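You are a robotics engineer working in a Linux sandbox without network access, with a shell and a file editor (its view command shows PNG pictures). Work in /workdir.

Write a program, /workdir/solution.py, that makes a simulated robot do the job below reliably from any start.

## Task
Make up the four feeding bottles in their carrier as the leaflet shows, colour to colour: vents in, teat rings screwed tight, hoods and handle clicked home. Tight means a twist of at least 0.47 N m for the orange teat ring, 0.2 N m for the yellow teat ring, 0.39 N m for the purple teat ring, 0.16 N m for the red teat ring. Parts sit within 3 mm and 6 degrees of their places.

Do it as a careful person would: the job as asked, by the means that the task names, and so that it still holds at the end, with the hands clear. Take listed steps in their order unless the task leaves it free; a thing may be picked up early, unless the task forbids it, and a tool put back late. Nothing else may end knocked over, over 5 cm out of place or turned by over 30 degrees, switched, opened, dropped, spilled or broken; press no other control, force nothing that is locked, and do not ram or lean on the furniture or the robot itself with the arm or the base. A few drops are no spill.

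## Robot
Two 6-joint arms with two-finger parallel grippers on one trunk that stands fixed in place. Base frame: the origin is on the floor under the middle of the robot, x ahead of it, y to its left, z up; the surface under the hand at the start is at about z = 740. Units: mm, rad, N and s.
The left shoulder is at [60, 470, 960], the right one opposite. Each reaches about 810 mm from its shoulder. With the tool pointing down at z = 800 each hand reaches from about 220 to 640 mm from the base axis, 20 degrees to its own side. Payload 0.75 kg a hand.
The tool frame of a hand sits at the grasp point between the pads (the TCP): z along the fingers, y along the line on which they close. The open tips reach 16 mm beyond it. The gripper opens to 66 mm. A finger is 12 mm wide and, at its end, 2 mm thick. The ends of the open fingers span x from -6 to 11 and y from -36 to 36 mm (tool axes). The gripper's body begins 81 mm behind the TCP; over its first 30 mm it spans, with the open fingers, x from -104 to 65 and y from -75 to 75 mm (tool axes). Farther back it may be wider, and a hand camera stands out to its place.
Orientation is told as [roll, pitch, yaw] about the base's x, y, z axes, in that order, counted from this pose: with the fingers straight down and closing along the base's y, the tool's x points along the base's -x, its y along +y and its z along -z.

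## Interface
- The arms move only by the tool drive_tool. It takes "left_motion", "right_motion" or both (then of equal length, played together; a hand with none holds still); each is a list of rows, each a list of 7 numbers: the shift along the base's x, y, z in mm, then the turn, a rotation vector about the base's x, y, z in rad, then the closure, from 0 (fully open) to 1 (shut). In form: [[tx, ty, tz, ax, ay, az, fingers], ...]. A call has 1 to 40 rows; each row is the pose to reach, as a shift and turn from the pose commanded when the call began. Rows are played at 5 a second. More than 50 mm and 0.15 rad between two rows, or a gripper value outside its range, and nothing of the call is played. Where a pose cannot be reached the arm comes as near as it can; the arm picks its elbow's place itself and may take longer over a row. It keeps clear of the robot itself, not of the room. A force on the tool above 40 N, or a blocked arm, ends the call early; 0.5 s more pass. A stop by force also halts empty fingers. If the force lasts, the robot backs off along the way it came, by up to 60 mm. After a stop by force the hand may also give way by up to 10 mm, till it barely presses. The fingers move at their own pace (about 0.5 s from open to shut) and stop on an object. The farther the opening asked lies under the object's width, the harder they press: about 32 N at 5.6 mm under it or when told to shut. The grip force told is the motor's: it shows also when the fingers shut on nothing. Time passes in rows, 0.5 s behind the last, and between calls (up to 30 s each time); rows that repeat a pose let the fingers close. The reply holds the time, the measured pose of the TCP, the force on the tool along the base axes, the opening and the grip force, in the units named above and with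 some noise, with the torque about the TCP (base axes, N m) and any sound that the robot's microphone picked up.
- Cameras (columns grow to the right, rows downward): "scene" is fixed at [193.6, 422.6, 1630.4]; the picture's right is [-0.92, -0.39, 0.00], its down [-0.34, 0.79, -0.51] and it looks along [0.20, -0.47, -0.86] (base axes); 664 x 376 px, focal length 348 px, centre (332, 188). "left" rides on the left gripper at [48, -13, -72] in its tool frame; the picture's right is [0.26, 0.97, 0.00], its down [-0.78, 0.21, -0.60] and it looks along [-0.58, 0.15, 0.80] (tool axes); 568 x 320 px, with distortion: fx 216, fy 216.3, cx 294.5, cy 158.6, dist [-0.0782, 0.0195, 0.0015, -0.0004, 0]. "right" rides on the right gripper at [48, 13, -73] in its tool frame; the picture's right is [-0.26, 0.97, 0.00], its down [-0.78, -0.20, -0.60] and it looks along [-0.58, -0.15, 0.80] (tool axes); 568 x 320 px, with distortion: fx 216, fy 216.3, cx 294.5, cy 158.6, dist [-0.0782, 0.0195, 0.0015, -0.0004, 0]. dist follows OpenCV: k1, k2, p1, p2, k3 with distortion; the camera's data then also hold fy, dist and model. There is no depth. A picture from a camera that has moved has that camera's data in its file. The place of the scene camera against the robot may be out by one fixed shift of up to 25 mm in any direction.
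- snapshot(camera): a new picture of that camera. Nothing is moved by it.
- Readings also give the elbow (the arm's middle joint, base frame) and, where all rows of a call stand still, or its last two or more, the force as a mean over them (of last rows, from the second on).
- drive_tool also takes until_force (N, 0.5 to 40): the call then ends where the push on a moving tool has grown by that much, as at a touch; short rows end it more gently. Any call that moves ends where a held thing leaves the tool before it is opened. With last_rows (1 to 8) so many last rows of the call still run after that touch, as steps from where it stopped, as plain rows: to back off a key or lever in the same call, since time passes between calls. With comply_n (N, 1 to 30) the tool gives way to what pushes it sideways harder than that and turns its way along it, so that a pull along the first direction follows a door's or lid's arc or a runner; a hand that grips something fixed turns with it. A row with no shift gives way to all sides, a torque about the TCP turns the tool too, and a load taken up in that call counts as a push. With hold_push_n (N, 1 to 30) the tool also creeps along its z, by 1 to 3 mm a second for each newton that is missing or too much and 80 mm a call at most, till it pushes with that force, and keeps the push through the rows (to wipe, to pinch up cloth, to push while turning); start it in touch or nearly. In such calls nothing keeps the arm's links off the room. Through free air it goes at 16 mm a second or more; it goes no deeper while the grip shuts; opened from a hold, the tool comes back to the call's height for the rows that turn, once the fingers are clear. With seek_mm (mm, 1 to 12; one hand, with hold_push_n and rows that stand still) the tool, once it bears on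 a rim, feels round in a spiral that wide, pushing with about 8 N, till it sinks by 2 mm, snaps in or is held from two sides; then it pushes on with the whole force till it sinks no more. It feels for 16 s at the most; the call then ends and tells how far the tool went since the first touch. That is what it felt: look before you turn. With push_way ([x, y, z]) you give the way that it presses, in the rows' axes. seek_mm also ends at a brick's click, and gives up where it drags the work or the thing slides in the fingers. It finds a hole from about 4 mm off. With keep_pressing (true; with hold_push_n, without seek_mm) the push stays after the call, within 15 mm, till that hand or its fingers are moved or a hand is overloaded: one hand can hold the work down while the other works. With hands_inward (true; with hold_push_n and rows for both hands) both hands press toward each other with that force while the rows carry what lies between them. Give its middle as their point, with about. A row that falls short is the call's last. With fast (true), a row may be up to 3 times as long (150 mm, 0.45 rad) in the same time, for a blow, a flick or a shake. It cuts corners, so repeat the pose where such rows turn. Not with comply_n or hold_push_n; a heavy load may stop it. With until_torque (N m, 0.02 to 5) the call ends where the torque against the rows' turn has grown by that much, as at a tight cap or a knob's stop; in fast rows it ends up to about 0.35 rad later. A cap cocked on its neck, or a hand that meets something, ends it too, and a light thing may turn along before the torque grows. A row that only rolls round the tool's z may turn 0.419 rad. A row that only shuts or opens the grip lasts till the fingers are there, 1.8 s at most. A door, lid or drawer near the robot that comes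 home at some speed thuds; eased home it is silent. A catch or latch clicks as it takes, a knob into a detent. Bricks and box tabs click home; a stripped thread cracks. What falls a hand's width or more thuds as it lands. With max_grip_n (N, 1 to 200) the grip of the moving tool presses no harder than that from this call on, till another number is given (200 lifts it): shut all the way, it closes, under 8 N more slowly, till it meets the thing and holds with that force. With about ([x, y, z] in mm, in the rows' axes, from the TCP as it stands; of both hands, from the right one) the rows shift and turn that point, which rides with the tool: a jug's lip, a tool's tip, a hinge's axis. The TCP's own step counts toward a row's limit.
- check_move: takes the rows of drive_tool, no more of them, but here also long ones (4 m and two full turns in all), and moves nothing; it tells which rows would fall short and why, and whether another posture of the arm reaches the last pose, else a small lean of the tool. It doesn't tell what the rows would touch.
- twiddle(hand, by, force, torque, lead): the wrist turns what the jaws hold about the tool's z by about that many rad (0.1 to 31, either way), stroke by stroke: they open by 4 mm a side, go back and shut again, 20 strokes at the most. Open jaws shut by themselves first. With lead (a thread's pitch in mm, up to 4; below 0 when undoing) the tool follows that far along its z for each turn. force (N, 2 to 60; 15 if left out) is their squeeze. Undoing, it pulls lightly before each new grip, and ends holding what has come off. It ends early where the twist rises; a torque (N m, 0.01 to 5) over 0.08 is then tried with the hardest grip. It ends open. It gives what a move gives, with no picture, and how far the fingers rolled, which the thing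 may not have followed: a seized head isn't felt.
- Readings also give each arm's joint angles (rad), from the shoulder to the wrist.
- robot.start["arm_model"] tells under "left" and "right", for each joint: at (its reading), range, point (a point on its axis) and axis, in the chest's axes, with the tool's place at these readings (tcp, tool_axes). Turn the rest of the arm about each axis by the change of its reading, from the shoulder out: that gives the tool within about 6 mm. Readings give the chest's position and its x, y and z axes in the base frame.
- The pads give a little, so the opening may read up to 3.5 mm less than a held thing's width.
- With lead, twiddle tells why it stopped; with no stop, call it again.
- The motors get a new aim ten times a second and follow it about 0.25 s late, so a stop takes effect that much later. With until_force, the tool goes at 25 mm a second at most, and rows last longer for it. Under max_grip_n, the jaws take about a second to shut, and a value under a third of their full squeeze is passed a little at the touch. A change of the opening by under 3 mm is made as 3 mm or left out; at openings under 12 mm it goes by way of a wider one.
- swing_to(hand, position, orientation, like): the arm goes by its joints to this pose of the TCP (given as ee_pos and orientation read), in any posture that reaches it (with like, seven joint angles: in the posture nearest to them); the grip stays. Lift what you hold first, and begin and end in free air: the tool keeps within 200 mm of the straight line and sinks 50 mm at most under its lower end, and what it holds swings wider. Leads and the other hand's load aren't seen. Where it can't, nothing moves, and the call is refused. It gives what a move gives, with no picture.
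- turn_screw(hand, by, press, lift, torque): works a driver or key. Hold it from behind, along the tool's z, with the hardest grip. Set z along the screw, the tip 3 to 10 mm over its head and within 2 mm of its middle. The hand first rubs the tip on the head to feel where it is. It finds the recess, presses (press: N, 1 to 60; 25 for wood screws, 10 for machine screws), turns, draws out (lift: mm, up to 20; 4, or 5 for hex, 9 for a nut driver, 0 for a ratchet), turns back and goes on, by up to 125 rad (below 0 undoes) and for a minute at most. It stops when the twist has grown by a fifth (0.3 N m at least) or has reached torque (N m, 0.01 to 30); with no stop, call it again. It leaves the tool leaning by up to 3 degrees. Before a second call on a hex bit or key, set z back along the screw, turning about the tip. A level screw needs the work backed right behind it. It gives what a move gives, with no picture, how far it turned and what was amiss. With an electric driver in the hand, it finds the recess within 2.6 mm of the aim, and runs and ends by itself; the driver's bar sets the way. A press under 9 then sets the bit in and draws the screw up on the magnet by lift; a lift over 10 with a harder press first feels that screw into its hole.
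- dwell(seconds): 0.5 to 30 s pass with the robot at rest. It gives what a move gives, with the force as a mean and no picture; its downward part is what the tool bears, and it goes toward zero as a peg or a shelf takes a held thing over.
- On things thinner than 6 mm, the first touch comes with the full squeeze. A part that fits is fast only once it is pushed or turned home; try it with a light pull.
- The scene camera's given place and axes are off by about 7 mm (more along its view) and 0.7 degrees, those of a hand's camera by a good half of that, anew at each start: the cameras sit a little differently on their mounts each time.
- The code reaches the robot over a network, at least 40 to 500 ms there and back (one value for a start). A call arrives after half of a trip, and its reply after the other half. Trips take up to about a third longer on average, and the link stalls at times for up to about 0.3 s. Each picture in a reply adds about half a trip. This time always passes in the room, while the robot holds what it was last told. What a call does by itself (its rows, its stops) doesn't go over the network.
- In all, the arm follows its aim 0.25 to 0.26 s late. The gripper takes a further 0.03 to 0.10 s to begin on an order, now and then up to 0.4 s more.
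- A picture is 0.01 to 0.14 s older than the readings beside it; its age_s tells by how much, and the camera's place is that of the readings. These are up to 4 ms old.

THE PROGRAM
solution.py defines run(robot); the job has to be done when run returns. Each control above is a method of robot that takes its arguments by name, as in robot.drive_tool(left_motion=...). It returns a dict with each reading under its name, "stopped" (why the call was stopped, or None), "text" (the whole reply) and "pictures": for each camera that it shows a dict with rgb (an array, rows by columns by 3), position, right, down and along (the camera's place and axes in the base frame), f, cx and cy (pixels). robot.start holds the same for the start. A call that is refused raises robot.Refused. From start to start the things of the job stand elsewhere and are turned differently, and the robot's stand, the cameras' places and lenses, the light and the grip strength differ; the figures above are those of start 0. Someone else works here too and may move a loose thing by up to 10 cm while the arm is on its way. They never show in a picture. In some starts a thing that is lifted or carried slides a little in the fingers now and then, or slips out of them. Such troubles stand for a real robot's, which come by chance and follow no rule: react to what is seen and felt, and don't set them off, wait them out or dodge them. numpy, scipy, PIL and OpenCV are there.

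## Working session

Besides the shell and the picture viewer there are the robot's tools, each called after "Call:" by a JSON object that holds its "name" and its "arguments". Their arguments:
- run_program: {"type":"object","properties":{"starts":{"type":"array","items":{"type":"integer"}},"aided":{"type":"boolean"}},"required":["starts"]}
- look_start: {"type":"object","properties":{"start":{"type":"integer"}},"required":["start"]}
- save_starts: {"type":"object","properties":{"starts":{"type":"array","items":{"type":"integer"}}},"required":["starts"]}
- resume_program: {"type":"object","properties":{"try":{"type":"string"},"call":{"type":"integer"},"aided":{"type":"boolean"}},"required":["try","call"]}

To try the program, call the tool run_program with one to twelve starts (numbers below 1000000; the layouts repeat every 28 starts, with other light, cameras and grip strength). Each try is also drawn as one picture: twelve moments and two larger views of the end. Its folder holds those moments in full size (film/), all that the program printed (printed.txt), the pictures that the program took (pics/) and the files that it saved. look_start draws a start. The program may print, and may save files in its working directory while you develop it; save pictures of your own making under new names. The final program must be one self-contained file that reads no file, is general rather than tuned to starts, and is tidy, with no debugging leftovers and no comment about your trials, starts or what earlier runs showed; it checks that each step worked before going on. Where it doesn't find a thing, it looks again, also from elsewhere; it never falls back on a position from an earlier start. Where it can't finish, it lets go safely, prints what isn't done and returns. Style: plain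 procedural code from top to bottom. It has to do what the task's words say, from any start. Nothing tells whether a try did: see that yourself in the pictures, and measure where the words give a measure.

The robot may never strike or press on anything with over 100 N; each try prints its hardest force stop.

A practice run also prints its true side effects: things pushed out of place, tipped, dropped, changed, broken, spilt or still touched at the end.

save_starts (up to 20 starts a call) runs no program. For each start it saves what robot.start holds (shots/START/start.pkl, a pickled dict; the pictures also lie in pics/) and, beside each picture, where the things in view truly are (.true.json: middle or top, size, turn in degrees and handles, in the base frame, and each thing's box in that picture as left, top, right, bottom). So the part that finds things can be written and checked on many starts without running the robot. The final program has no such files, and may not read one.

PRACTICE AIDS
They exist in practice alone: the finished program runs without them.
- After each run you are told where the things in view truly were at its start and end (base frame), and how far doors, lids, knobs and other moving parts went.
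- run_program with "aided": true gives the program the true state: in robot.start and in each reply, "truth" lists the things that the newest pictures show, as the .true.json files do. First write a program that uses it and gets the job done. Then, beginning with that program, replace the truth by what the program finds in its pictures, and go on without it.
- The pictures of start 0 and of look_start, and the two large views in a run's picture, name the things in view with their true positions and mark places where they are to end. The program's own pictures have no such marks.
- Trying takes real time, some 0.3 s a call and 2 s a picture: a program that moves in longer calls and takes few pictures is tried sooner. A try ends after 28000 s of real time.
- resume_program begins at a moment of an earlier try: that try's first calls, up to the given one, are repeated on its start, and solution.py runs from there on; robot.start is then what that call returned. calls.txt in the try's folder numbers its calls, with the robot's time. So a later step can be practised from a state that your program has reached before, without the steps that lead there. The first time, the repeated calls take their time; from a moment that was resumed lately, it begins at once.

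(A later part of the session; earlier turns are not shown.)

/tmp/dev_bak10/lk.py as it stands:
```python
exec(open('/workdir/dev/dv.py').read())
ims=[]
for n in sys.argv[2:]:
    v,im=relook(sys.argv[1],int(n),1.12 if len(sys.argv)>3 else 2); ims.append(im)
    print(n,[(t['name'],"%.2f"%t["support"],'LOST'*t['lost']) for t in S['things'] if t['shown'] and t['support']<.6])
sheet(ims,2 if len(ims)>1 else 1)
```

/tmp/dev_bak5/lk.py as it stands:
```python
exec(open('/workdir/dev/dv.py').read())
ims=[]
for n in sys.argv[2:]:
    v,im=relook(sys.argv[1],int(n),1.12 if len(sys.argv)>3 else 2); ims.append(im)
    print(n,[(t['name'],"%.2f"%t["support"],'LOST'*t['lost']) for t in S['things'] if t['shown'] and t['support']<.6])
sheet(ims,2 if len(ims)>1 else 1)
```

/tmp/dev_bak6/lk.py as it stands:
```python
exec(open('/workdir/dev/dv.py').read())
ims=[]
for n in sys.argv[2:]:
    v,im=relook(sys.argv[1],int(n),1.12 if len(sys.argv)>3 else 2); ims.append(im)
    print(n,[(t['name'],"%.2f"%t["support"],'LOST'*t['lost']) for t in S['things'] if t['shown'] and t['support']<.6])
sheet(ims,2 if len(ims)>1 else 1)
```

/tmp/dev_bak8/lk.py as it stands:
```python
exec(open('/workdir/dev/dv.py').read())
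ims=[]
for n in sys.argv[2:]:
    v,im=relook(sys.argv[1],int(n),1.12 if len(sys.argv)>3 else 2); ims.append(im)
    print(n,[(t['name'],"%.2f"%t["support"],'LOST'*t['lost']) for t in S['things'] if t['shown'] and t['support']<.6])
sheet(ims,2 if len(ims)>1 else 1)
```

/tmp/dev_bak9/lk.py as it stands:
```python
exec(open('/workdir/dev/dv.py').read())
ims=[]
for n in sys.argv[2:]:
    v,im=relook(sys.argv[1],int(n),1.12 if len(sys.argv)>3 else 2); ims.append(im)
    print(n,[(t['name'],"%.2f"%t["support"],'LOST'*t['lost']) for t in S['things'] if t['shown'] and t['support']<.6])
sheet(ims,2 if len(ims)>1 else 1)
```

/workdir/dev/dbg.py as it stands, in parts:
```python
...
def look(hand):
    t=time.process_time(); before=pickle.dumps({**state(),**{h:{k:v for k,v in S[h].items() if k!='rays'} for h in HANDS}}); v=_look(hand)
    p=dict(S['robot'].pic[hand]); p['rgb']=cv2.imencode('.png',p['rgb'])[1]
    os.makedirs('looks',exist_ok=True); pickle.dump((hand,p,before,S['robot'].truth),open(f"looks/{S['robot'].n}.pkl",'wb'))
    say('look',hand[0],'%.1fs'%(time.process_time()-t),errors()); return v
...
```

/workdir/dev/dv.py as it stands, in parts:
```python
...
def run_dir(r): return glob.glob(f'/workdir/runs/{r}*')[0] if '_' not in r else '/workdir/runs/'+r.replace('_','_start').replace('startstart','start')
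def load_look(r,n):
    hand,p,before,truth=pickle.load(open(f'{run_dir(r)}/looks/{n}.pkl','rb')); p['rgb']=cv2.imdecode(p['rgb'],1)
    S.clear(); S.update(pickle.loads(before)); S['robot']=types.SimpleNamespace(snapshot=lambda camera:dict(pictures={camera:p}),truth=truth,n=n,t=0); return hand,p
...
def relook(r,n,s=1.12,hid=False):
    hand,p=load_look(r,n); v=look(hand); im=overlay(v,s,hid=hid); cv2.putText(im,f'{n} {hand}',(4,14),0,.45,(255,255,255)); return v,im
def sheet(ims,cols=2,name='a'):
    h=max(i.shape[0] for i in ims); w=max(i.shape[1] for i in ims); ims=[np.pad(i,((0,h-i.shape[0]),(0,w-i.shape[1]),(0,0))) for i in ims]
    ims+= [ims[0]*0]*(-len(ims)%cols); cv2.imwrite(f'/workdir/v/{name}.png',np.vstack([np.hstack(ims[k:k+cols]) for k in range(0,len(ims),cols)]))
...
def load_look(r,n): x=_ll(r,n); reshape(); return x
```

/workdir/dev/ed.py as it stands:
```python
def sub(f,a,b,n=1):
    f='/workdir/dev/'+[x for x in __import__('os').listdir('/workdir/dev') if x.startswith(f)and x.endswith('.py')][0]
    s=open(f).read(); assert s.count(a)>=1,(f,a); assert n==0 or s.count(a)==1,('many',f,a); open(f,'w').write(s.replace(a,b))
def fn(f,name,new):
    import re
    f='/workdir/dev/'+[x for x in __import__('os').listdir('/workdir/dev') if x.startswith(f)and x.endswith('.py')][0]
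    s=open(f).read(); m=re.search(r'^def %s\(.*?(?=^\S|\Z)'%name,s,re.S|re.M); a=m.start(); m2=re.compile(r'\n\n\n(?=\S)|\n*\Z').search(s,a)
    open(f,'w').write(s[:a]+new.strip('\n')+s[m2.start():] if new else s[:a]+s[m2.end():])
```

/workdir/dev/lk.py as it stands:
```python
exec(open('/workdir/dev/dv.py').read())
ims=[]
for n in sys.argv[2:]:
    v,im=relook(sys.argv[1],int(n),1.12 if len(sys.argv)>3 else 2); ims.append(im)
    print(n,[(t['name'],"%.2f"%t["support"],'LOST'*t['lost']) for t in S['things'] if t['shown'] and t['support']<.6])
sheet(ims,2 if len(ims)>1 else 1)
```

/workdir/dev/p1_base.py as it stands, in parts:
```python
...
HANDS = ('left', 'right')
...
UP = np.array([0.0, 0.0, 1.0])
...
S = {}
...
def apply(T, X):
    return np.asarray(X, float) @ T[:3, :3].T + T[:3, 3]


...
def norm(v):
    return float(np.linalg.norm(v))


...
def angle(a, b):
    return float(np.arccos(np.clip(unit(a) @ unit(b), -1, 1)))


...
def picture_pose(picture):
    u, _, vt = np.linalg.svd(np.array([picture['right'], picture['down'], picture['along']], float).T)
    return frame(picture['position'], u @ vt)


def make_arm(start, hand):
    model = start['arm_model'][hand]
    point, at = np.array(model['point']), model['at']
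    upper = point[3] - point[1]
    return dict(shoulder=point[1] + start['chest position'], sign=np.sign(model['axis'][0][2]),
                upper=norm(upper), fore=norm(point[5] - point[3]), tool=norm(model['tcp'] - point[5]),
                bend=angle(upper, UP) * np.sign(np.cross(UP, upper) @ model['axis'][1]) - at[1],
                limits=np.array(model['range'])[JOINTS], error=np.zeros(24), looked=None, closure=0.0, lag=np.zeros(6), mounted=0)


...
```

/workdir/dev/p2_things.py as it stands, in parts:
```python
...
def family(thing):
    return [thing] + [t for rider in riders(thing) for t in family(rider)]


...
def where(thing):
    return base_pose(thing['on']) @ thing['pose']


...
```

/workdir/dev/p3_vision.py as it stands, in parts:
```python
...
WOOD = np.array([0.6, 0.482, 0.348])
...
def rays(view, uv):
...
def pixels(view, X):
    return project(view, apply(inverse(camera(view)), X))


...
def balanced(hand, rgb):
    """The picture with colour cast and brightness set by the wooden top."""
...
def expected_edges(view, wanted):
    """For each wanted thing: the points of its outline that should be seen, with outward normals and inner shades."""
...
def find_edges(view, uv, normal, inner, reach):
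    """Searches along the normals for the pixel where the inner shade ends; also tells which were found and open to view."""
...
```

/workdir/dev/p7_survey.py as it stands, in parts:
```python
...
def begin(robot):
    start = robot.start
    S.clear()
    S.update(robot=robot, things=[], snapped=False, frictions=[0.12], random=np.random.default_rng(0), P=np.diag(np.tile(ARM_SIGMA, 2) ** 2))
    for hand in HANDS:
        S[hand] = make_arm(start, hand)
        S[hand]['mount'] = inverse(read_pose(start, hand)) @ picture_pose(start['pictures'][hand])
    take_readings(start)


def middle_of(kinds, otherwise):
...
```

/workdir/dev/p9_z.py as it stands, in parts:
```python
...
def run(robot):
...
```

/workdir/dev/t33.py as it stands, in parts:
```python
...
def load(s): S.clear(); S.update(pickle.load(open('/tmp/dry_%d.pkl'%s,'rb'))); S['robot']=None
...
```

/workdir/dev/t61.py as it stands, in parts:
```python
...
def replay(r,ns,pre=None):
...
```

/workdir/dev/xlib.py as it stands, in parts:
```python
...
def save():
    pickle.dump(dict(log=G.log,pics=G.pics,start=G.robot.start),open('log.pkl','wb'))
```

```bash
cd /workdir/dev; cat lg.sh; W=170 ./lg.sh 038_58 305 359 'XXXX'
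```

```text
#!/bin/bash
# lg.sh run from to [exclude regex]
d=/workdir/runs/${1/_/_start}
awk -v a=$2 -v b=$3 '{n=substr($1,2)+0} n>=a&&n<=b' $d/log.txt | grep -Ev "${4:-^\$}" | sed -E 's/ +/ /g; s/\[ /[/g; s/ \]/]/g' | cut -c1-${W:-260}
[305 413] lower 4 [0.3 0.9 1.] [-0.1 -0.5 1.2] True
[306 414] lower -0 [-1. 0.9 1.1] [1.8 0.6 4.5] True
[310 419] look l 0.2s ok6 
[310 419] grip h74 tilt 88 flip 0
[310 419] pick left yellow bottle 0 64
[312 424] !! swing
[314 427] look l 0.2s ok7 V0
[318 431] look l 0.2s ok6 V0
[321 436] settle [-0. 0.2 3.] -> [0.1 -0.6 -1.4 -0. 0.1 0.5] 2
[322 437] shut l 49.4 33.0
[324 439] look l 0.2s ok7 yB*7(0,0,1|1) V0
[324 439] grip h7 tilt 0 flip 0
[324 439] pick right yellow ring 0 9
[326 442] look r 0.2s ok6 yB*0(1,1,0|0)
[329 446] settle [-0.5 1.9 2.] -> [-1.3 -1.4 -0.7 -0.6 0.6 -0.4] 2
[330 446] look r 0.2s ok6 yB*0(0,2,0|0)
[333 450] settle [-0.6 1.6 1.2] -> [-1.4 -1.5 -0.7 -0.2 -0.2 0.3] 2
[335 453] shut r 47.3 33.2
[337 454] look r 0.2s ok5 yR*8(1,1,0|1) yB*0(-1,2,0|0)
[337 454] rest right
[339 465] start_thread yellow bottle yellow ring
[339 465] land_ring yellow bottle yellow ring
[341 471] look r 0.3s ok3 yR*9(-1,-1,3|1) yB*0(-1,0,1|-1)
[342 471] look l 0.4s ok2 yR*7(0,-1,7|8) yB*7(-2,1,1|-1) V0
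[344 474] look l 1.0s ok1 yR*3(0,0,6|-6) yB*7(-2,0,1|-1) V0
[345 474] look r 0.5s ok4 yR*7(0,0,2|-4) yB*7(-3,14,25|37) V0(-2,-1,21|37)
[345 474] ASTRAY yellow bottle [44.1 -1.8 -41.1] [-45.7 0.3 34.1]
[346 477] start_thread FAILED
[346 477] hold_out yellow bottle yellow ring
[346 477] ASTRAY yellow bottle [44.1 -1.8 -41.1] [-45.7 0.3 34.1]
[346 477] put_down left
[347 477] look l 0.5s ok0 yR*0(1,1,3|-4) yB*0(-3,13,25|37) V0(-2,-1,20|37)
[347 477] put_down FAILED
[347 477] route FAILED left [1.1 1. 1.2 0. -1.3 -0.]
[347 477] travel FAILED left [1.1 1. 1.2 0. -1.3 -0.]
[347 477] rest right
[349 490] start_thread yellow bottle yellow ring
[349 490] land_ring yellow bottle yellow ring
[351 496] look r 0.3s ok5 oH!0 yR*8(0,0,3|-3) yB*0(-12,22,12|-39) V1(-5,9,18|-39)
[352 496] look l 0.2s ok0 oH!0 yR*0(0,0,3|-3) yB*0(-13,22,12|-39) V0(-6,9,18|-39)
[354 499] look l 0.1s ok0 oH!0 yR*0(1,0,2|-3) yB*0(-13,22,12|-39) V0(-7,9,18|-39)
[355 499] look r 0.7s ok10 oH!0 yR*7(1,0,3|-4) yB*7(-17,28,28|-31)
[355 499] ASTRAY yellow bottle [20.6 -3. -43.4] [-39.1 0.2 41.5]
[356 501] start_thread FAILED
[356 501] hold_out yellow bottle yellow ring
[356 501] ASTRAY yellow bottle [20.6 -3. -43.4] [-39.1 0.2 41.5]
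[356 501] put_down left
[357 501] look l 0.1s ok0 oH!0 yR*0(2,1,3|-3) yB*0(-16,28,29|-31)
[357 501] put_down FAILED
[357 501] hold_out FAILED
[357 501] screw_ring FAILED
[357 501] put_down right
[358 501] look r 0.4s ok10 oH!0 yH4 yR*6(2,1,2|-3) yB*6(-17,29,29|-31)
[358 501] put_down FAILED
[358 501] put_down right
[359 501] look r 0.3s ok10 oH!0 yR*5(1,0,2|-4) yB*0(-17,29,29|-31)
[359 501] put_down FAILED
[359 501] put_down right
```

```bash
cd /workdir/dev; W=170 ./lg.sh 038_89 285 392 'XXXX'
```

```text
[285 431] look l 0.1s ok1 V0(0,3,1|0) yB*8(1,2,1|0)
[287 434] settle [-2. -1.5 -5.5] -> [2.2 1. 3.5 0.1 -0.9 0.4] 2
[288 435] lower 4 [-0.7 -0.8 -2.1] [1.5 -0.3 1.3] True
[289 436] lower -0 [-0.3 -0.2 1.7] [1.3 -1.7 7.4] True
[290 437] settle [0.3 0.2 -1.7] -> [0.3 -0. -1.6 -0.7 0.1 0.1] 1
[293 440] look l 0.1s ok2 
[293 440] grip h74 tilt 88 flip 0
[293 440] pick left yellow bottle 0 7
[295 448] !! swing
[297 452] look l 0.1s ok2 
[301 456] look l 0.1s ok2 
[304 462] shut l 48.9 30.0
[306 463] look l 0.2s ok1 V3 yB*6(0,0,0|1)
[306 463] grip h7 tilt 0 flip 0
[306 463] pick right yellow ring 0 8
[308 466] look r 0.3s ok7 yB*0(-1,2,1|1)
[311 471] settle [3.4 0.4 -2.] -> [1. 0.3 1.2 -0.1 0. 0.9] 2
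[312 471] look r 0.2s ok6 yB*0(0,2,0|1)
[315 476] settle [-1.3 0.6 -2.6] -> [3. 0.5 2.3 0.1 -0.4 0.1] 2
[316 477] shut r 47.2 30.1
[318 479] look r 0.3s ok3 rR0(-3,6,1|0) oR0(-2,6,1|0) yR*9(-1,0,1|-5) pR0(-1,7,1|0) yB*0(-1,2,1|1)
[319 486] start_thread yellow bottle yellow ring
[319 486] land_ring yellow bottle yellow ring
[321 492] look r 0.4s ok9 oH4(-2,3,0|0) yR*8(1,0,1|-4) yB*0(-1,2,0|0)
[322 492] look l 0.5s ok0 yR*0(1,0,1|-4) V0 yB*0(-2,2,0|-1)
[324 495] look l 0.5s ok1 yR*5(1,-2,2|-3) V0 yB*0(-2,2,0|-1)
[325 495] look r 0.2s ok11 yR*9(1,-1,2|-3) yB*7(-1,0,0|-1)
[325 495] ASTRAY yellow ring [-2.2 0. 13.3] [-1.6 0. -57.]
[326 498] start_thread FAILED
[326 498] hold_out yellow bottle yellow ring
[326 498] ASTRAY yellow ring [-2.2 0. 13.3] [-1.6 0. -57.]
[326 498] put_down right
[327 498] look r 0.3s ok12 yR*9(1,-2,2|-2) yB*8(-1,-1,1|0)
[327 498] put_down FAILED
[328 500] start_thread yellow bottle yellow ring
[328 500] land_ring yellow bottle yellow ring
[330 502] look r 0.3s ok9 yR*8(1,-1,2|-2) yB*0(-1,-1,1|0)
[331 502] look l 0.5s ok0 yR*0(1,-1,2|-2) V0 yB*0(-1,0,2|0)
[333 505] look l 0.6s ok0 yR*0(0,-2,2|-1) V0 yB*0(-1,0,1|0)
[334 505] look r 0.2s ok10 yR*9(0,-1,2|-2) yB*8(-1,0,1|0)
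[334 505] ASTRAY yellow ring [-2.1 0. 13.3] [-2.7 0. -56.9]
[335 508] start_thread FAILED
[335 508] hold_out yellow bottle yellow ring
[335 508] ASTRAY yellow ring [-2.1 0. 13.3] [-2.7 0. -56.9]
[335 508] put_down right
[336 508] look r 0.3s ok12 yR*9(1,-1,2|-2) yB*8(0,0,1|0)
[336 508] put_down FAILED
[337 514] start_thread yellow bottle yellow ring
[337 514] land_ring yellow bottle yellow ring
[339 516] look r 0.3s ok12 yR*9(1,-1,2|-2) yB*0(-1,-1,1|0)
[340 516] look l 0.6s ok1 yR*0(1,-1,2|-2) V0 yB*0(-1,-1,1|0)
[342 520] look l 0.8s ok2 yR*0(2,-1,2|0) V0 yB*6(0,-2,1|0)
[343 520] look r 0.4s ok13 yR*9(1,-1,1|0) yB*0(1,-1,1|0)
[343 520] ASTRAY yellow ring [-2.1 0. 13.4] [-3.2 0. -56.9]
[344 523] start_thread FAILED
[344 523] hold_out yellow bottle yellow ring
[344 523] ASTRAY yellow ring [-2.1 0. 13.4] [-3.2 0. -56.9]
[344 523] put_down right
[345 523] look r 0.5s ok10 yR*8(1,-1,1|0) yB*0(-1,-1,1|-1)
[345 523] put_down FAILED
[345 523] route FAILED left [1.1 0.9 1.4 0.7 -0.8 -0.4]
[345 523] travel FAILED left [1.1 0.9 1.4 0.7 -0.8 -0.4]
[345 523] rest right
[347 535] start_thread yellow bottle yellow ring
[347 535] land_ring yellow bottle yellow ring
[349 541] look r 0.3s ok11 yR*9(0,-1,1|-1) yB*0(-2,-1,0|-1)
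[350 541] look l 0.6s ok1 yR*0(0,-2,1|-1) V0 yB*0(-2,-1,0|0)
[352 544] look l 0.2s ok1 yR*6(0,-2,2|-1) V0 yB*4(-1,-1,0|-1)
[353 544] look r 0.3s ok13 yR*9(0,-1,1|-1) yB*9(-1,-1,0|0)
[353 544] ASTRAY yellow bottle [74.1 0.2 12.5] [-56.6 -0.6 -6.9]
[354 547] start_thread FAILED
[354 547] screw_ring FAILED
[354 547] put_down right
[355 547] look r 0.4s ok14 yR*9(0,-1,1|-1) yB*8(0,0,1|0)
[355 547] put_down FAILED
[355 547] put_down right
[356 547] look r 0.4s ok14 yR*9(0,-1,1|-1) yB*8(0,-1,1|0)
[356 547] put_down FAILED
[356 547] put_down right
[357 547] look r 0.3s ok14 yR*9(0,-1,1|-1) yB*8(0,-1,1|0)
[357 547] put_down FAILED
[357 547] put_down right
[358 547] look r 0.4s ok14 yR*9(0,-1,1|-1) yB*8(0,-1,2|0)
[358 547] put_down FAILED
[358 547] put_down right
[359 547] look r 0.4s ok14 yR*9(0,-1,1|-1) yB*8(0,-1,1|0)
[359 547] put_down FAILED
[359 547] put_down left
[360 547] look l 0.2s ok2 yR*6(0,-1,1|-1) V0 yB*5(0,0,0|0)
[360 547] place left None [401.6 162.9 740.]
[362 563] look l 0.2s ok4 yR*0(0,-2,1|-1) V0(-1,-1,2|0) yB*5(-1,0,2|0) V0
[364 566] settle [-0.9 2.5 -11.7] -> [-2.5 0.2 -0.6 0.6 0.5 -0.3] 2
[365 567] lower 4 [1.9 -1.4 2.6] [-1.5 1.3 4.2] True
[366 569] lower -0 [1.1 -0.2 2.1] [1.8 0.1 5.3] True
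[367 570] settle [-1.1 0.2 -2.1] -> [-1.1 0.2 -2.1 0.7 0.9 0.] 1
[370 573] look l 0.6s ok5 yR*0(0,-2,2|-1) V0
[370 573] screw_ring yellow ring
[370 573] hold_out yellow bottle yellow ring
[370 573] ASTRAY yellow ring [-2.1 0.1 13.2] [-4.2 -0.1 -56.8]
[370 573] put_down right
[371 573] look r 0.3s ok14 yR*9(0,-1,1|-1)
[371 573] put_down FAILED
[371 573] grip h74 tilt 88 flip 0
[371 573] pick left yellow bottle 0 7
[373 578] look l 0.8s ok5 yR*0(0,-2,2|-1) V0
[377 583] look l 0.8s ok5 yR*0(0,-2,2|-1) V0
[380 588] settle [-1.3 1.5 0.9] -> [-2.5 0.3 -2.6 0.4 1.1 0.2] 2
[382 591] shut l 48.6 30.3
[384 593] look l 0.2s ok3 yR*0(0,-2,2|-1) V0 yB*5(0,0,0|0) V0
[385 602] start_thread yellow bottle yellow ring
[385 602] land_ring yellow bottle yellow ring
[387 603] look r 0.2s ok11 yR*9(0,-1,2|-1) yB*0(-1,0,1|-1)
[388 603] look l 0.6s ok1 yR*0(0,-1,2|-1) V0 yB*0(-1,0,0|-1)
[390 607] look l 0.2s ok3 yR*6(0,-2,2|-1) V0 yB*5(-1,-1,0|-1)
[391 607] look r 0.3s ok12 yR*9(0,-1,2|-1) yB*9(-1,0,0|0)
[391 607] ASTRAY yellow ring [-2.1 0. 13.2] [-4. -0.2 -56.9]
[392 609] start_thread FAILED
[392 609] hold_out yellow bottle yellow ring
[392 609] ASTRAY yellow ring [-2.1 0. 13.2] [-4. -0.2 -56.9]
[392 609] put_down right
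```

```bash
cd /workdir/dev; python3 lk.py 038_58 341 342 344 345 351 355
```

```text
341 []
342 [('vent', '0.00', '')]
344 [('yellow ring', '0.35', ''), ('vent', '0.00', '')]
345 []
351 [('orange hood', '0.00', 'LOST'), ('vent', '0.10', '')]
355 [('orange hood', '0.00', 'LOST')]
```

View /workdir/v/a.png

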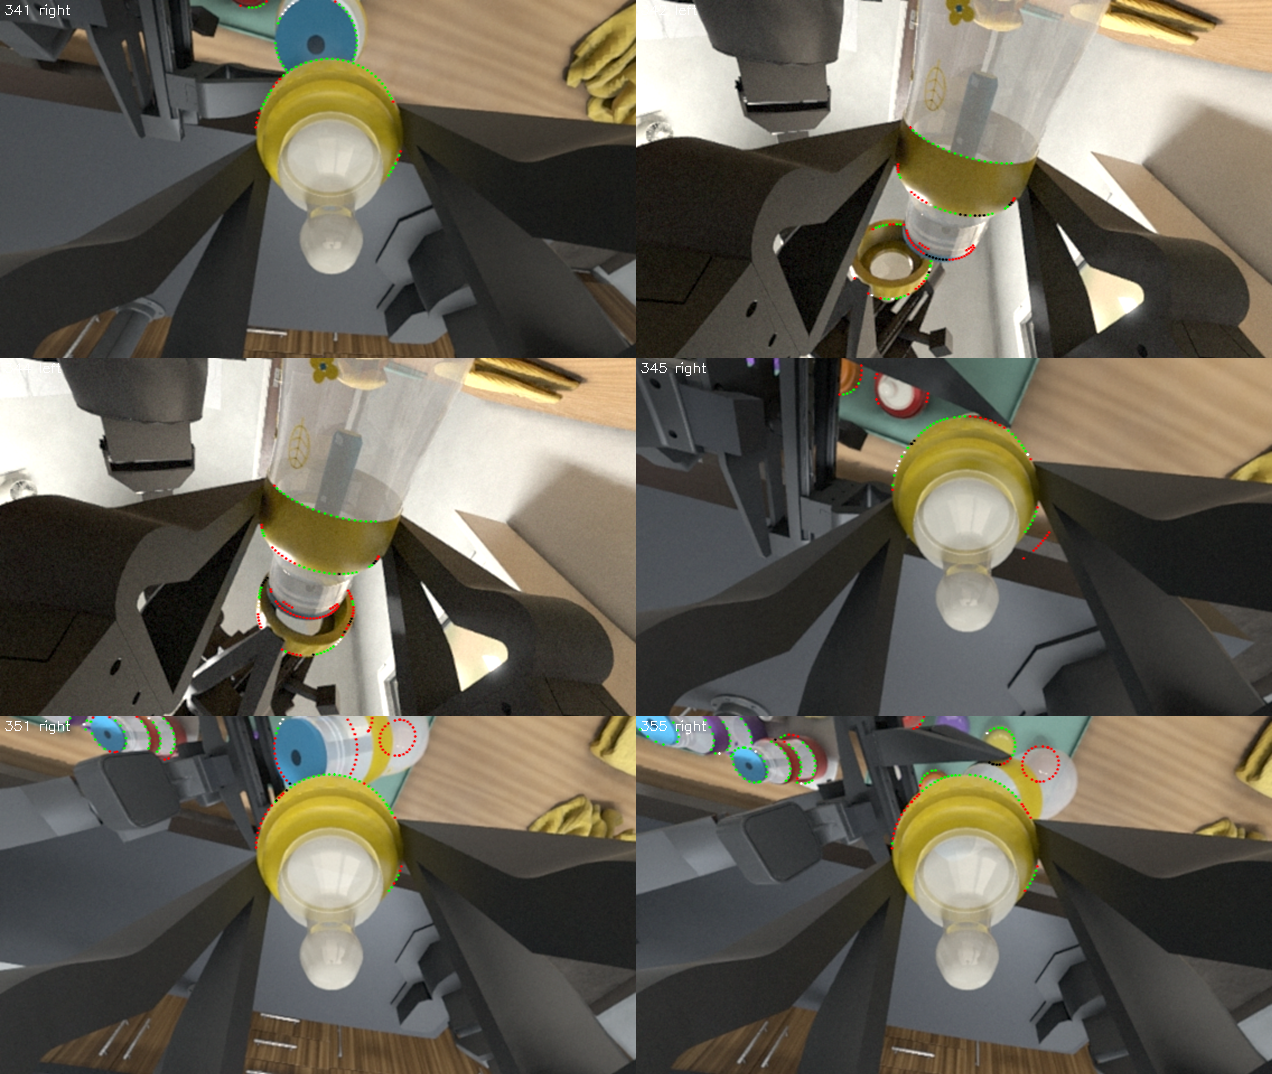

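Call:
{"name": "save_starts", "arguments": {"starts": [100,101,102,103,104,105,106,107,108,109,110,111,112,113,114,115,116,117,118,119]}}

```text
shots/100: start.pkl, pics/000_scene.true.json, pics/000_right.true.json, pics/000_left.true.json
shots/101: start.pkl, pics/000_scene.true.json, pics/000_right.true.json, pics/000_left.true.json
shots/102: start.pkl, pics/000_scene.true.json, pics/000_right.true.json, pics/000_left.true.json
shots/103: start.pkl, pics/000_scene.true.json, pics/000_right.true.json, pics/000_left.true.json
shots/104: start.pkl, pics/000_scene.true.json, pics/000_right.true.json, pics/000_left.true.json
shots/105: start.pkl, pics/000_scene.true.json, pics/000_right.true.json, pics/000_left.true.json
shots/106: start.pkl, pics/000_scene.true.json, pics/000_right.true.json, pics/000_left.true.json
shots/107: start.pkl, pics/000_scene.true.json, pics/000_right.true.json, pics/000_left.true.json
shots/108: start.pkl, pics/000_scene.true.json, pics/000_right.true.json, pics/000_left.true.json
shots/109: start.pkl, pics/000_scene.true.json, pics/000_right.true.json, pics/000_left.true.json
shots/110: start.pkl, pics/000_scene.true.json, pics/000_right.true.json, pics/000_left.true.json
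shots/111: start.pkl, pics/000_scene.true.json, pics/000_right.true.json, pics/000_left.true.json
shots/112: start.pkl, pics/000_scene.true.json, pics/000_right.true.json, pics/000_left.true.json
shots/113: start.pkl, pics/000_scene.true.json, pics/000_right.true.json, pics/000_left.true.json
shots/114: start.pkl, pics/000_scene.true.json, pics/000_right.true.json, pics/000_left.true.json
shots/115: start.pkl, pics/000_scene.true.json, pics/000_right.true.json, pics/000_left.true.json
shots/116: start.pkl, pics/000_scene.true.json, pics/000_right.true.json, pics/000_left.true.json
shots/117: start.pkl, pics/000_scene.true.json, pics/000_right.true.json, pics/000_left.true.json
shots/118: start.pkl, pics/000_scene.true.json, pics/000_right.true.json, pics/000_left.true.json
shots/119: start.pkl, pics/000_scene.true.json, pics/000_right.true.json, pics/000_left.true.json
```

Call:
{"name": "save_starts", "arguments": {"starts": [120,121,122,123,124,125,126,127,128,129,130,131,132,133,134,135,136,137,138,139]}}

```text
shots/120: start.pkl, pics/000_scene.true.json, pics/000_right.true.json, pics/000_left.true.json
shots/121: start.pkl, pics/000_scene.true.json, pics/000_right.true.json, pics/000_left.true.json
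shots/122: start.pkl, pics/000_scene.true.json, pics/000_right.true.json, pics/000_left.true.json
shots/123: start.pkl, pics/000_scene.true.json, pics/000_right.true.json, pics/000_left.true.json
shots/124: start.pkl, pics/000_scene.true.json, pics/000_right.true.json, pics/000_left.true.json
shots/125: start.pkl, pics/000_scene.true.json, pics/000_right.true.json, pics/000_left.true.json
shots/126: start.pkl, pics/000_scene.true.json, pics/000_right.true.json, pics/000_left.true.json
shots/127: start.pkl, pics/000_scene.true.json, pics/000_right.true.json, pics/000_left.true.json
shots/128: start.pkl, pics/000_scene.true.json, pics/000_right.true.json, pics/000_left.true.json
shots/129: start.pkl, pics/000_scene.true.json, pics/000_right.true.json, pics/000_left.true.json
shots/130: start.pkl, pics/000_scene.true.json, pics/000_right.true.json, pics/000_left.true.json
shots/131: start.pkl, pics/000_scene.true.json, pics/000_right.true.json, pics/000_left.true.json
shots/132: start.pkl, pics/000_scene.true.json, pics/000_right.true.json, pics/000_left.true.json
shots/133: start.pkl, pics/000_scene.true.json, pics/000_right.true.json, pics/000_left.true.json
shots/134: start.pkl, pics/000_scene.true.json, pics/000_right.true.json, pics/000_left.true.json
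shots/135: start.pkl, pics/000_scene.true.json, pics/000_right.true.json, pics/000_left.true.json
shots/136: start.pkl, pics/000_scene.true.json, pics/000_right.true.json, pics/000_left.true.json
shots/137: start.pkl, pics/000_scene.true.json, pics/000_right.true.json, pics/000_left.true.json
shots/138: start.pkl, pics/000_scene.true.json, pics/000_right.true.json, pics/000_left.true.json
shots/139: start.pkl, pics/000_scene.true.json, pics/000_right.true.json, pics/000_left.true.json
```

Call:
{"name": "save_starts", "arguments": {"starts": [140,141,142,143,144,145,146,147,148,149,150,151,152,153,154,155,156,157,158,159]}}

```text
shots/140: start.pkl, pics/000_scene.true.json, pics/000_right.true.json, pics/000_left.true.json
shots/141: start.pkl, pics/000_scene.true.json, pics/000_right.true.json, pics/000_left.true.json
shots/142: start.pkl, pics/000_scene.true.json, pics/000_right.true.json, pics/000_left.true.json
shots/143: start.pkl, pics/000_scene.true.json, pics/000_right.true.json, pics/000_left.true.json
shots/144: start.pkl, pics/000_scene.true.json, pics/000_right.true.json, pics/000_left.true.json
shots/145: start.pkl, pics/000_scene.true.json, pics/000_right.true.json, pics/000_left.true.json
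shots/146: start.pkl, pics/000_scene.true.json, pics/000_right.true.json, pics/000_left.true.json
shots/147: start.pkl, pics/000_scene.true.json, pics/000_right.true.json, pics/000_left.true.json
shots/148: start.pkl, pics/000_scene.true.json, pics/000_right.true.json, pics/000_left.true.json
shots/149: start.pkl, pics/000_scene.true.json, pics/000_right.true.json, pics/000_left.true.json
shots/150: start.pkl, pics/000_scene.true.json, pics/000_right.true.json, pics/000_left.true.json
shots/151: start.pkl, pics/000_scene.true.json, pics/000_right.true.json, pics/000_left.true.json
shots/152: start.pkl, pics/000_scene.true.json, pics/000_right.true.json, pics/000_left.true.json
shots/153: start.pkl, pics/000_scene.true.json, pics/000_right.true.json, pics/000_left.true.json
shots/154: start.pkl, pics/000_scene.true.json, pics/000_right.true.json, pics/000_left.true.json
shots/155: start.pkl, pics/000_scene.true.json, pics/000_right.true.json, pics/000_left.true.json
shots/156: start.pkl, pics/000_scene.true.json, pics/000_right.true.json, pics/000_left.true.json
shots/157: start.pkl, pics/000_scene.true.json, pics/000_right.true.json, pics/000_left.true.json
shots/158: start.pkl, pics/000_scene.true.json, pics/000_right.true.json, pics/000_left.true.json
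shots/159: start.pkl, pics/000_scene.true.json, pics/000_right.true.json, pics/000_left.true.json
```

```bash
ls /workdir/shots | wc -l
```

```text
88
```

```bash
cd /workdir/dev; cat > t1.py <<'E'
exec(open('/workdir/dev/dv.py').read())
rows=[]; ims={}
for f in sorted(glob.glob('/workdir/shots/*/start.pkl'),key=lambda f:int(f.split('/')[-2])):
    n=int(f.split('/')[-2]); st=pickle.load(open(f,'rb'))
    for hand in HANDS:
        p=st['pictures'][hand]; im=p['rgb'].astype(np.float32)/255; b=cv2.GaussianBlur(im,(0,0),1.0)+1e-3
        r,c=np.mgrid[:320,:568]; C=picture_pose(p); d=rays(p,np.dstack([c,r]).astype(float))@C[:3,:3].T
        X=C[:3,3]+d*((740-C[2,3])/np.minimum(d[...,2],-.01))[...,None]
        h,s,v=cv2.split(cv2.cvtColor(b,cv2.COLOR_RGB2HSV))
        m=(X[...,0]>260)&(X[...,0]<800)&(abs(X[...,1])<700)&(v>.25)&(h>10)&(h<60)&(s>.15)
        a=np.log(b[...,1]/b[...,0])[m]; e=np.log(b[...,2]/b[...,0])[m]
        H,ae,ee=np.histogram2d(a,e,[np.arange(-.6,.1,.01),np.arange(-1.3,0,.02)]); H=cv2.GaussianBlur(H,(0,0),1.5); i,j=np.unravel_index(H.argmax(),H.shape)
        near=(abs(a-ae[i])<.05)&(abs(e-ee[j])<.1); t=np.median(b[m][near],0)
        g=im.mean(-1); dark=cv2.erode(np.uint8(v<.25),np.ones((9,9)))>0
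        noise=np.std((g-cv2.GaussianBlur(g,(0,0),1.5))[dark])*255
        gr=np.hypot(cv2.Sobel(g,5,1,0),cv2.Sobel(g,5,0,1))/8; g2=cv2.GaussianBlur(g,(0,0),2); gr2=np.hypot(cv2.Sobel(g2,5,1,0),cv2.Sobel(g2,5,0,1))/8
        sharp=np.percentile(gr,99.5)/np.percentile(gr2,99.5)
        hs=cv2.cvtColor(t[None,None].astype(np.float32),cv2.COLOR_RGB2HSV)[0,0]
        rows.append((n,hand=='right',np.log(t[1]/t[0]),np.log(t[2]/t[0]),t[0],hs[0],hs[1],near.sum(),m.sum(),noise,sharp))
R=np.array(rows); np.save('/tmp/casts.npy',R)
for k,name in enumerate('n r g/r b/r red hue sat near all noise sharp'.split()):
    if k>1:
        o=np.argsort(R[:,k]); print(name,np.percentile(R[:,k],[0,5,50,95,100]),'low',['%d%s'%(R[i,0],'lr'[int(R[i,1])]) for i in o[:4]],'high',['%d%s'%(R[i,0],'lr'[int(R[i,1])]) for i in o[-4:]])
print(R[R[:,0]==68])
E
python3 t1.py
```

```text
g/r [-0.3  -0.27 -0.21 -0.17 -0.14] low ['14r', '105l', '27l', '118l'] high ['138l', '146r', '113r', '152l']
b/r [-0.73 -0.68 -0.56 -0.46 -0.42] low ['118l', '105l', '151l', '19l'] high ['150l', '113r', '106l', '152l']
red [0.34 0.44 0.53 0.66 0.73] low ['158r', '14l', '122l', '114l'] high ['144r', '144l', '13r', '128r']
hue [27.87 30.76 32.88 36.27 37.92] low ['14r', '13r', '27l', '149r'] high ['156l', '146r', '152l', '120r']
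sat [0.34 0.37 0.43 0.49 0.52] low ['152l', '106l', '113r', '150l'] high ['19l', '151l', '105l', '118l']
near [21598.   27068.25 37488.   50195.5  58323.  ] low ['105l', '154l', '2r', '109l'] high ['145l', '157r', '101r', '17r']
all [34101. 37439. 47769. 61853. 64777.] low ['153l', '115l', '130r', '133r'] high ['117r', '101r', '27r', '17r']
noise [0.79 0.94 1.47 2.19 2.56] low ['159l', '122l', '118l', '153l'] high ['121r', '12l', '137l', '104r']
sharp [1.67 1.9  2.29 2.79 3.18] low ['120r', '148r', '127r', '125l'] high ['152l', '100r', '3r', '0r']
[]
```

Call:
{"name": "save_starts", "arguments": {"starts": [68]}}

```text
shots/68: start.pkl, pics/000_scene.true.json, pics/000_right.true.json, pics/000_left.true.json
```

```bash
cd /workdir/dev; python3 t1.py | tail -2; python3 - <<'E'
exec(open('/workdir/dev/dv.py').read())
ims=[]
for n,h in ((68,'left'),(68,'right'),(118,'left'),(152,'left'),(120,'right'),(104,'right')):
    st=pickle.load(open(f'/workdir/shots/{n}/start.pkl','rb')); im=st['pictures'][h]['rgb'][...,::-1].copy(); cv2.putText(im,f'{n} {h}',(4,14),0,.45,(255,255,255)); ims.append(im)
sheet(ims)
E
```

```text
[[   68.       0.      -0.39    -0.85     0.53    26.38     0.57 43801.   65083.       1.27     2.29]
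 [   68.       1.      -0.26    -0.64     0.46    30.59     0.47 29940.   49088.       0.94     1.9 ]]
```

View /workdir/v/a.png

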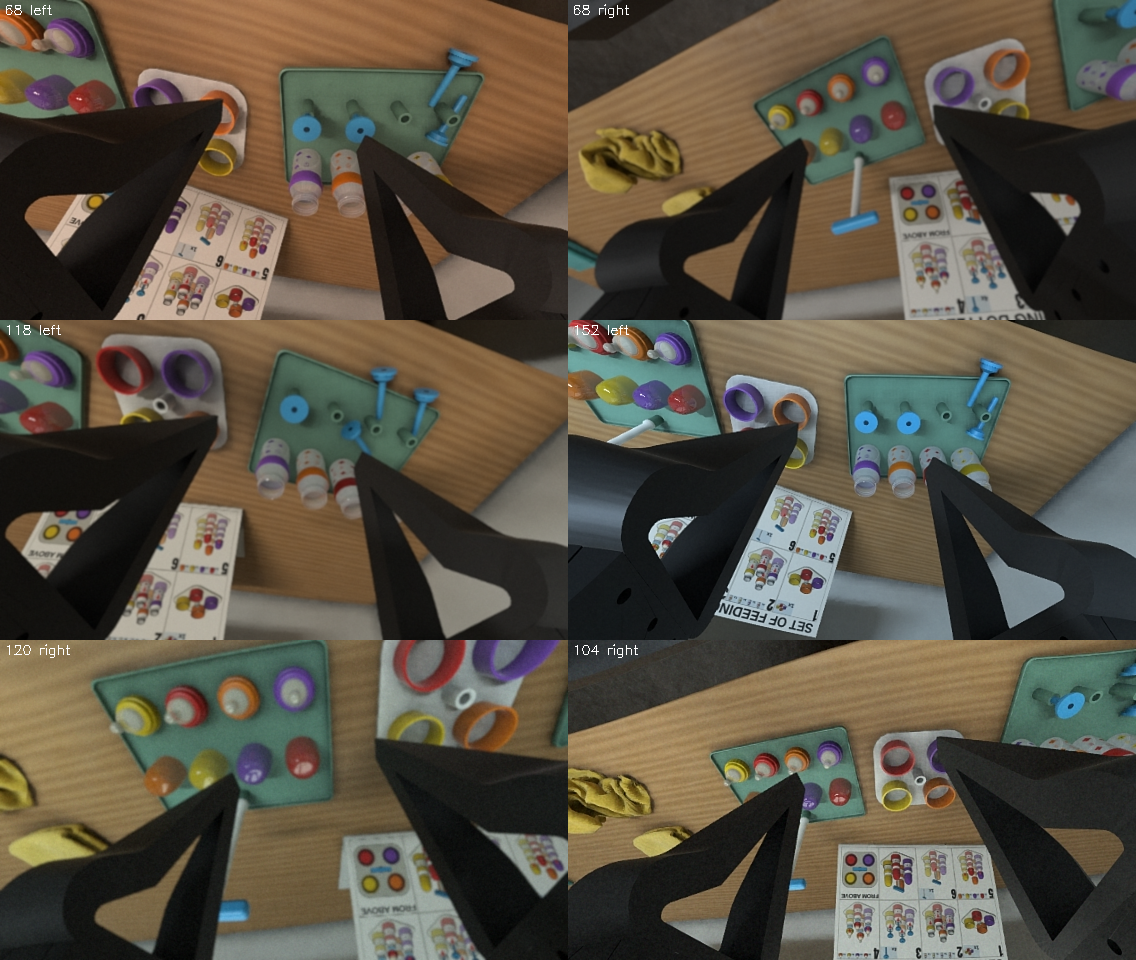

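```bash
cd /workdir/dev; cat ed.py; cat > replay.py <<'E'
# replay.py tag run... : replays all looks, saves per-thing results
exec(open('/workdir/dev/dv.py').read())
TRUE={'carrier':('bottle carrier',18),'bottle':('banded',56),'ring':('teat ring',28.5),'hood':('hood',24),'vent':('vent',37.2),'handle':('handle',97)}
def err(t):
    if t['kind'] not in TRUE: return np.nan
    key,h=TRUE[t['kind']]; T=where(t); c=apply(T,(0,0,h))
    cand=[u for u in S['robot'].truth or [] if key in u['name'] and (t['colour'] is None or t['colour'] in u['name'])]
    if not cand: return np.nan
    u=min(cand,key=lambda u:norm(c-u['centre'])); return max(norm(c-u['centre']),abs(np.degrees(angle(T[:3,2],UP))-u['tilt']))
EV=[]; _refit=refit
def refit(view,thing,pose,sigma):
    e0=err(thing); sup=thing['support']; r=_refit(view,thing,pose,sigma)
    n=0
    if r:
        for t,points,normal,inner in expected_edges(view,family(thing)):
            uv=pixels(view,apply(where(t),points)); f,good,free=find_edges(view,uv,normal,inner,2); n+=(good&(np.linalg.norm(f-uv,axis=1)<1)).sum()
    EV.append((S['robot'].n,view['hand'],thing['name'],thing['on'] if not isinstance(thing['on'],dict) else 'seat',sys._getframe(1).f_code.co_name,r,int(n),sup,thing['support'],e0,err(thing)))
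    return r
for r in sys.argv[2:]:
    out=[]; EV.clear(); keep={h:{} for h in HANDS}; rays_={}
    for n in sorted(int(os.path.basename(f)[:-4]) for f in glob.glob(run_dir(r)+'/looks/*.pkl')):
        hand,p=load_look(r,n); S[hand].update(keep[hand])
        if 'casts' not in S[hand] and 'spread' in balanced.__code__.co_varnames:
            S[hand]['casts']=[]; balanced(hand,p['rgb'],2)
        look(hand); keep[hand]={k:S[hand][k] for k in ('rays','casts','gain') if k in S[hand]}
        out+=[(n,hand,t['name'],t['state'].start,t['on'] if not isinstance(t['on'],dict) else 'seat',bool(t['shown']),float(t['support']),t['lost'],err(t)) for t in S['things']]
    pickle.dump((out,list(EV)),open(f'/tmp/rp_{sys.argv[1]}_{r}.pkl','wb'))
E
cat > rpall.sh <<'E'
#!/bin/bash
cd /workdir/dev; tag=$1; shift; echo "$@" | tr ' ' '\n' | xargs -P2 -I{} python3 replay.py $tag {}
E
chmod +x rpall.sh; time ./rpall.sh old 038_55 038_56 038_57 038_58 038_66 038_67 038_68 038_73 038_82 038_89 038_90 038_91 032_44 032_47 032_53 032_54
```

```text
def sub(f,a,b,n=1):
    f='/workdir/dev/'+[x for x in __import__('os').listdir('/workdir/dev') if x.startswith(f)and x.endswith('.py')][0]
    s=open(f).read(); assert s.count(a)>=1,(f,a); assert n==0 or s.count(a)==1,('many',f,a); open(f,'w').write(s.replace(a,b))
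def fn(f,name,new):
    import re
    f='/workdir/dev/'+[x for x in __import__('os').listdir('/workdir/dev') if x.startswith(f)and x.endswith('.py')][0]
    s=open(f).read(); m=re.search(r'^def %s\(.*?(?=^\S|\Z)'%name,s,re.S|re.M); a=m.start(); m2=re.compile(r'\n\n\n(?=\S)|\n*\Z').search(s,a)
    open(f,'w').write(s[:a]+new.strip('\n')+s[m2.start():] if new else s[:a]+s[m2.end():])
real	8m19.439s
user	15m9.573s
sys	0m4.823s
```

```bash
cd /workdir/dev; cat > t4.py <<'E'
import pickle,glob,sys,numpy as np
for f in sorted(glob.glob(f'/tmp/rp_{sys.argv[1]}_*.pkl')):
    out,EV=pickle.load(open(f,'rb')); r=f[-10:-4]
    fails={}
    for n,hand,name,on,by,ok,cnt,s0,s1,e0,e1 in EV:
        if by=='look' and ok: print(r,n,hand[0],name,on,'n',cnt,'sup %.2f->%.2f err %.0f->%.0f'%(s0,s1,e0,e1),'BAD'*int(e1>max(e0,6)+1))
        elif by=='look': fails.setdefault((on=='left' or on=='right',on==hand),set()).add((n,name))
    print('   ',r,{k:len(v) for k,v in fails.items()},'other ok n:',sorted(e[6] for e in EV if e[5] and e[4]!='look')[:6])
E
python3 t4.py old
```

```text
    032_44 {(True, False): 1} other ok n: [14, 15, 19, 20, 22, 22]
    032_47 {(True, True): 1, (True, False): 1, (False, False): 1} other ok n: [10, 13, 14, 16, 22, 22]
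032_53 498 r carrier None n 83 sup 0.00->0.95 err 38->5 
    032_53 {(False, False): 3, (True, False): 1} other ok n: [14, 18, 18, 19, 20, 24]
    032_54 {(True, False): 3, (False, False): 1} other ok n: [10, 18, 20, 21, 22, 22]
    038_55 {(False, False): 3, (True, True): 7, (True, False): 2} other ok n: [9, 14, 14, 17, 20, 20]
    038_56 {(True, False): 1, (True, True): 1} other ok n: [10, 11, 12, 15, 18, 18]
    038_57 {(False, False): 7, (True, False): 1} other ok n: [12, 16, 19, 20, 20, 22]
038_58 342 l yellow ring right n 17 sup 0.00->0.70 err 4->8 BAD
038_58 345 r yellow ring right n 31 sup 0.00->0.77 err 7->5 
038_58 345 r yellow bottle left n 10 sup 0.38->0.77 err 3->37 BAD
038_58 355 r yellow bottle left n 7 sup 0.00->0.73 err 39->42 BAD
    038_58 {(True, False): 5, (False, False): 7} other ok n: [8, 11, 14, 16, 19, 20]
038_66 451 r purple bottle left n 15 sup 0.00->0.78 err 9->5 
    038_66 {(False, False): 2, (True, False): 5, (True, True): 14} other ok n: [14, 15, 20, 23, 25, 26]
038_67 18 l red bottle None n 19 sup 0.00->0.83 err 3->3 
038_67 176 r vent left n 35 sup 0.41->0.90 err 4->3 
    038_67 {(False, False): 2, (True, False): 4} other ok n: [4, 14, 14, 20, 21, 22]
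    038_68 {(False, False): 7} other ok n: [6, 16, 20, 22, 23, 25]
038_73 39 l purple bottle left n 31 sup 0.00->0.91 err 6->5 
038_73 217 l vent None n 11 sup 0.00->0.79 err 87->87 
038_73 369 r purple bottle left n 28 sup 0.43->0.90 err 5->5 
    038_73 {(True, True): 1, (False, False): 7, (True, False): 1} other ok n: [12, 14, 14, 20, 22, 24]
038_82 4 r orange hood None n 28 sup 0.16->0.78 err 7->9 BAD
    038_82 {(False, False): 3, (True, False): 6} other ok n: [8, 12, 20, 20, 21, 21]
038_89 172 r vent None n 17 sup 0.05->0.85 err 62->8 
038_89 318 r yellow hood None n 56 sup 0.06->0.95 err 9->4 
038_89 318 r purple hood None n 74 sup 0.12->0.96 err 9->6 
038_89 321 r red ring None n 26 sup 0.21->0.90 err 10->7 
038_89 343 r yellow bottle left n 39 sup 0.36->0.02 err 8->7 
038_89 345 r yellow bottle left n 52 sup 0.00->0.00 err 7->8 BAD
    038_89 {(False, False): 1, (True, False): 13, (True, True): 9} other ok n: [13, 14, 16, 20, 22, 22]
038_90 470 r carrier None n 75 sup 0.00->0.25 err 44->22 
038_90 549 r red hood None n 13 sup 0.00->0.68 err nan->nan 
    038_90 {(False, False): 4, (True, False): 6} other ok n: [14, 20, 22, 22, 22, 23]
    038_91 {(True, True): 1, (True, False): 5, (False, False): 1} other ok n: [11, 16, 18, 19, 20, 22]
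```

```bash
cd /workdir/dev; cat > t5.py <<'E'
import pickle,glob,sys,numpy as np
for f in sorted(glob.glob(f'/tmp/rp_{sys.argv[1]}_*.pkl')):
    out,EV=pickle.load(open(f,'rb')); r=f[-10:-4]
    print(r,' '.join('%d:%s%s%s(%.0f)'%(n,name[0]+name.split()[-1][:2],'%.1f'%sup,'' if shown else '?',e) for n,hand,name,k,on,shown,sup,lost,e in out if on==hand and sup<.3)[:600])
E
python3 t5.py old
```

```text
032_44 
032_47 143:vve0.0(2)
032_53 
032_54 
038_55 219:vve0.0(5) 224:vve0.0(4) 258:vve0.0(5) 263:vve0.0(4) 361:ybo0.0(2) 647:pbo0.0(2) 678:pbo0.1(7) 900:hha0.0?(nan) 904:hha0.0(nan) 909:hha0.0?(nan) 918:hha0.2?(nan) 923:hha0.1?(nan)
038_56 380:pbo0.0(8) 619:ybo0.0(10) 636:ybo0.0(6) 638:ybo0.2(6)
038_57 62:rbo0.0?(3) 65:rbo0.0?(4) 70:rbo0.0?(5)
038_58 347:ybo0.0?(37) 352:ybo0.0?(39) 354:ybo0.0?(39) 357:ybo0.0?(42) 363:ybo0.0?(43) 364:ybo0.0?(43) 365:ybo0.0?(43) 366:ybo0.0?(43) 367:ybo0.0?(43) 368:ybo0.0?(43) 369:ybo0.0?(43) 370:ybo0.0?(43) 371:ybo0.0?(42) 372:ybo0.0?(42) 373:ybo0.0?(42) 374:ybo0.0?(42) 375:ybo0.0?(42) 376:ybo0.0?(42) 377:ybo0.0?(42) 378:ybo0.0?(42) 379:ybo0.0?(42) 380:ybo0.0?(42)
038_66 448:pbo0.0(10) 450:pbo0.0(9) 462:pbo0.0(5) 465:pbo0.0(5) 506:pbo0.0(4) 582:ybo0.0(5) 584:ybo0.0(5) 599:ybo0.0(4) 614:ybo0.0(4) 928:hha0.0(nan) 930:hha0.0(nan) 935:hha0.0(nan) 944:hha0.0(nan) 961:hha0.0(nan)
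038_67 
038_68 
038_73 36:pbo0.0(5) 559:obo0.0(7)
038_82 
038_89 35:ybo0.0?(8) 38:ybo0.0?(7) 322:ybo0.0(10) 324:ybo0.0(10) 331:ybo0.0(9) 333:ybo0.0(9) 340:ybo0.0(9) 350:ybo0.0(9) 388:ybo0.0(8) 397:ybo0.0(7) 406:ybo0.0(7)
038_90 
038_91 190:vve0.0(6)
```

```bash
cd /workdir/dev; cat > e1.py <<'E'
from ed import *
fn('p3','balanced','''
def balanced(hand, rgb, spread=1):
    """The picture with the camera's colour cast and the brightness set by the wooden top."""
    arm, image = S[hand], rgb.astype(np.float32) / 255
    cast = np.float32(np.median(arm['casts'] or [(1, 1, 1)], 0))
    h, s, v = cv2.split(cv2.cvtColor(cv2.GaussianBlur(image, (0, 0), 1.0) * cast, cv2.COLOR_RGB2HSV))
    wood = image[(np.abs(h - 33) < 8 * spread) & (np.abs(s - 0.42) < 0.12 * spread) & (v > 0.2)]
    if len(wood) > 8000:
        arm['casts'].append(WOOD / WOOD[0] / np.median(wood / wood[:, :1], 0))
        arm['gain'] = WOOD[0] / np.median(wood[:, 0])
    return image * cast * np.float32(arm['gain'])
''')
sub('p1',"lag=np.zeros(6), mounted=0)","lag=np.zeros(6),\n                mounted=0, casts=[], gain=1.0)")
sub('p7',"""start['pictures'][hand])
""","""start['pictures'][hand])
        for spread in (2, 1, 1):
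            balanced(hand, start['pictures'][hand]['rgb'], spread)
""")
E
python3 e1.py
python3 - <<'E'
import re
s=open('/workdir/dev/dv.py').read()
s+='''
_ll2=load_look
def load_look(r,n):
    hand,p=_ll2(r,n)
    if 'casts' not in S[hand]:
        f=f'/tmp/cast_{r}_{hand}.pkl'; S[hand]['casts']=[]; S[hand]['gain']=g=float(np.ravel(S[hand].get('gain',1.0))[0])
        if not os.path.exists(f):
            L=[pickle.load(open(x,'rb')) for x in sorted(glob.glob(run_dir(r)+'/looks/*.pkl'),key=lambda x:int(os.path.basename(x)[:-4]))[:14]]
            for k,l in enumerate([l for l in L if l[0]==hand]): balanced(hand,cv2.imdecode(l[1]['rgb'],1),1+(k==0))
            pickle.dump(S[hand]['casts'],open(f,'wb'))
        S[hand]['casts']=pickle.load(open(f,'rb')); S[hand]['gain']=g
    return hand,p
'''
open('/workdir/dev/dv.py','w').write(s)
s=open('/workdir/dev/replay.py').read()
s=re.sub(r"        if 'casts' not in S\[hand\].*\n.*\n","",s); open('/workdir/dev/replay.py','w').write(s)
E
cat > t6.py <<'E'
exec(open('/workdir/dev/dv.py').read())
ims=[]
for a in sys.argv[1:]:
    r,n=a.split(':'); v,im=relook(r,int(n)); ims.append(im)
    print(a,[(t['name'],"%.2f"%t["support"],'LOST'*t['lost']) for t in S['things'] if t['on'] in HANDS or t['shown'] and t['support']<.6])
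sheet(ims)
E
python3 t6.py 038_89:322 038_66:448 038_66:582 038_56:619 038_55:219 038_55:361
```

```text
038_89:322 [('yellow ring', '0.64', ''), ('vent', '0.00', ''), ('yellow bottle', '0.38', '')]
038_66:448 [('purple ring', '0.63', ''), ('purple bottle', '0.00', '')]
038_66:582 [('yellow ring', '0.54', ''), ('yellow bottle', '0.56', ''), ('vent', '0.39', '')]
038_56:619 [('yellow bottle', '0.00', '')]
038_55:219 [('vent', '0.63', '')]
038_55:361 [('yellow ring', '0.46', ''), ('yellow bottle', '0.00', '')]
```

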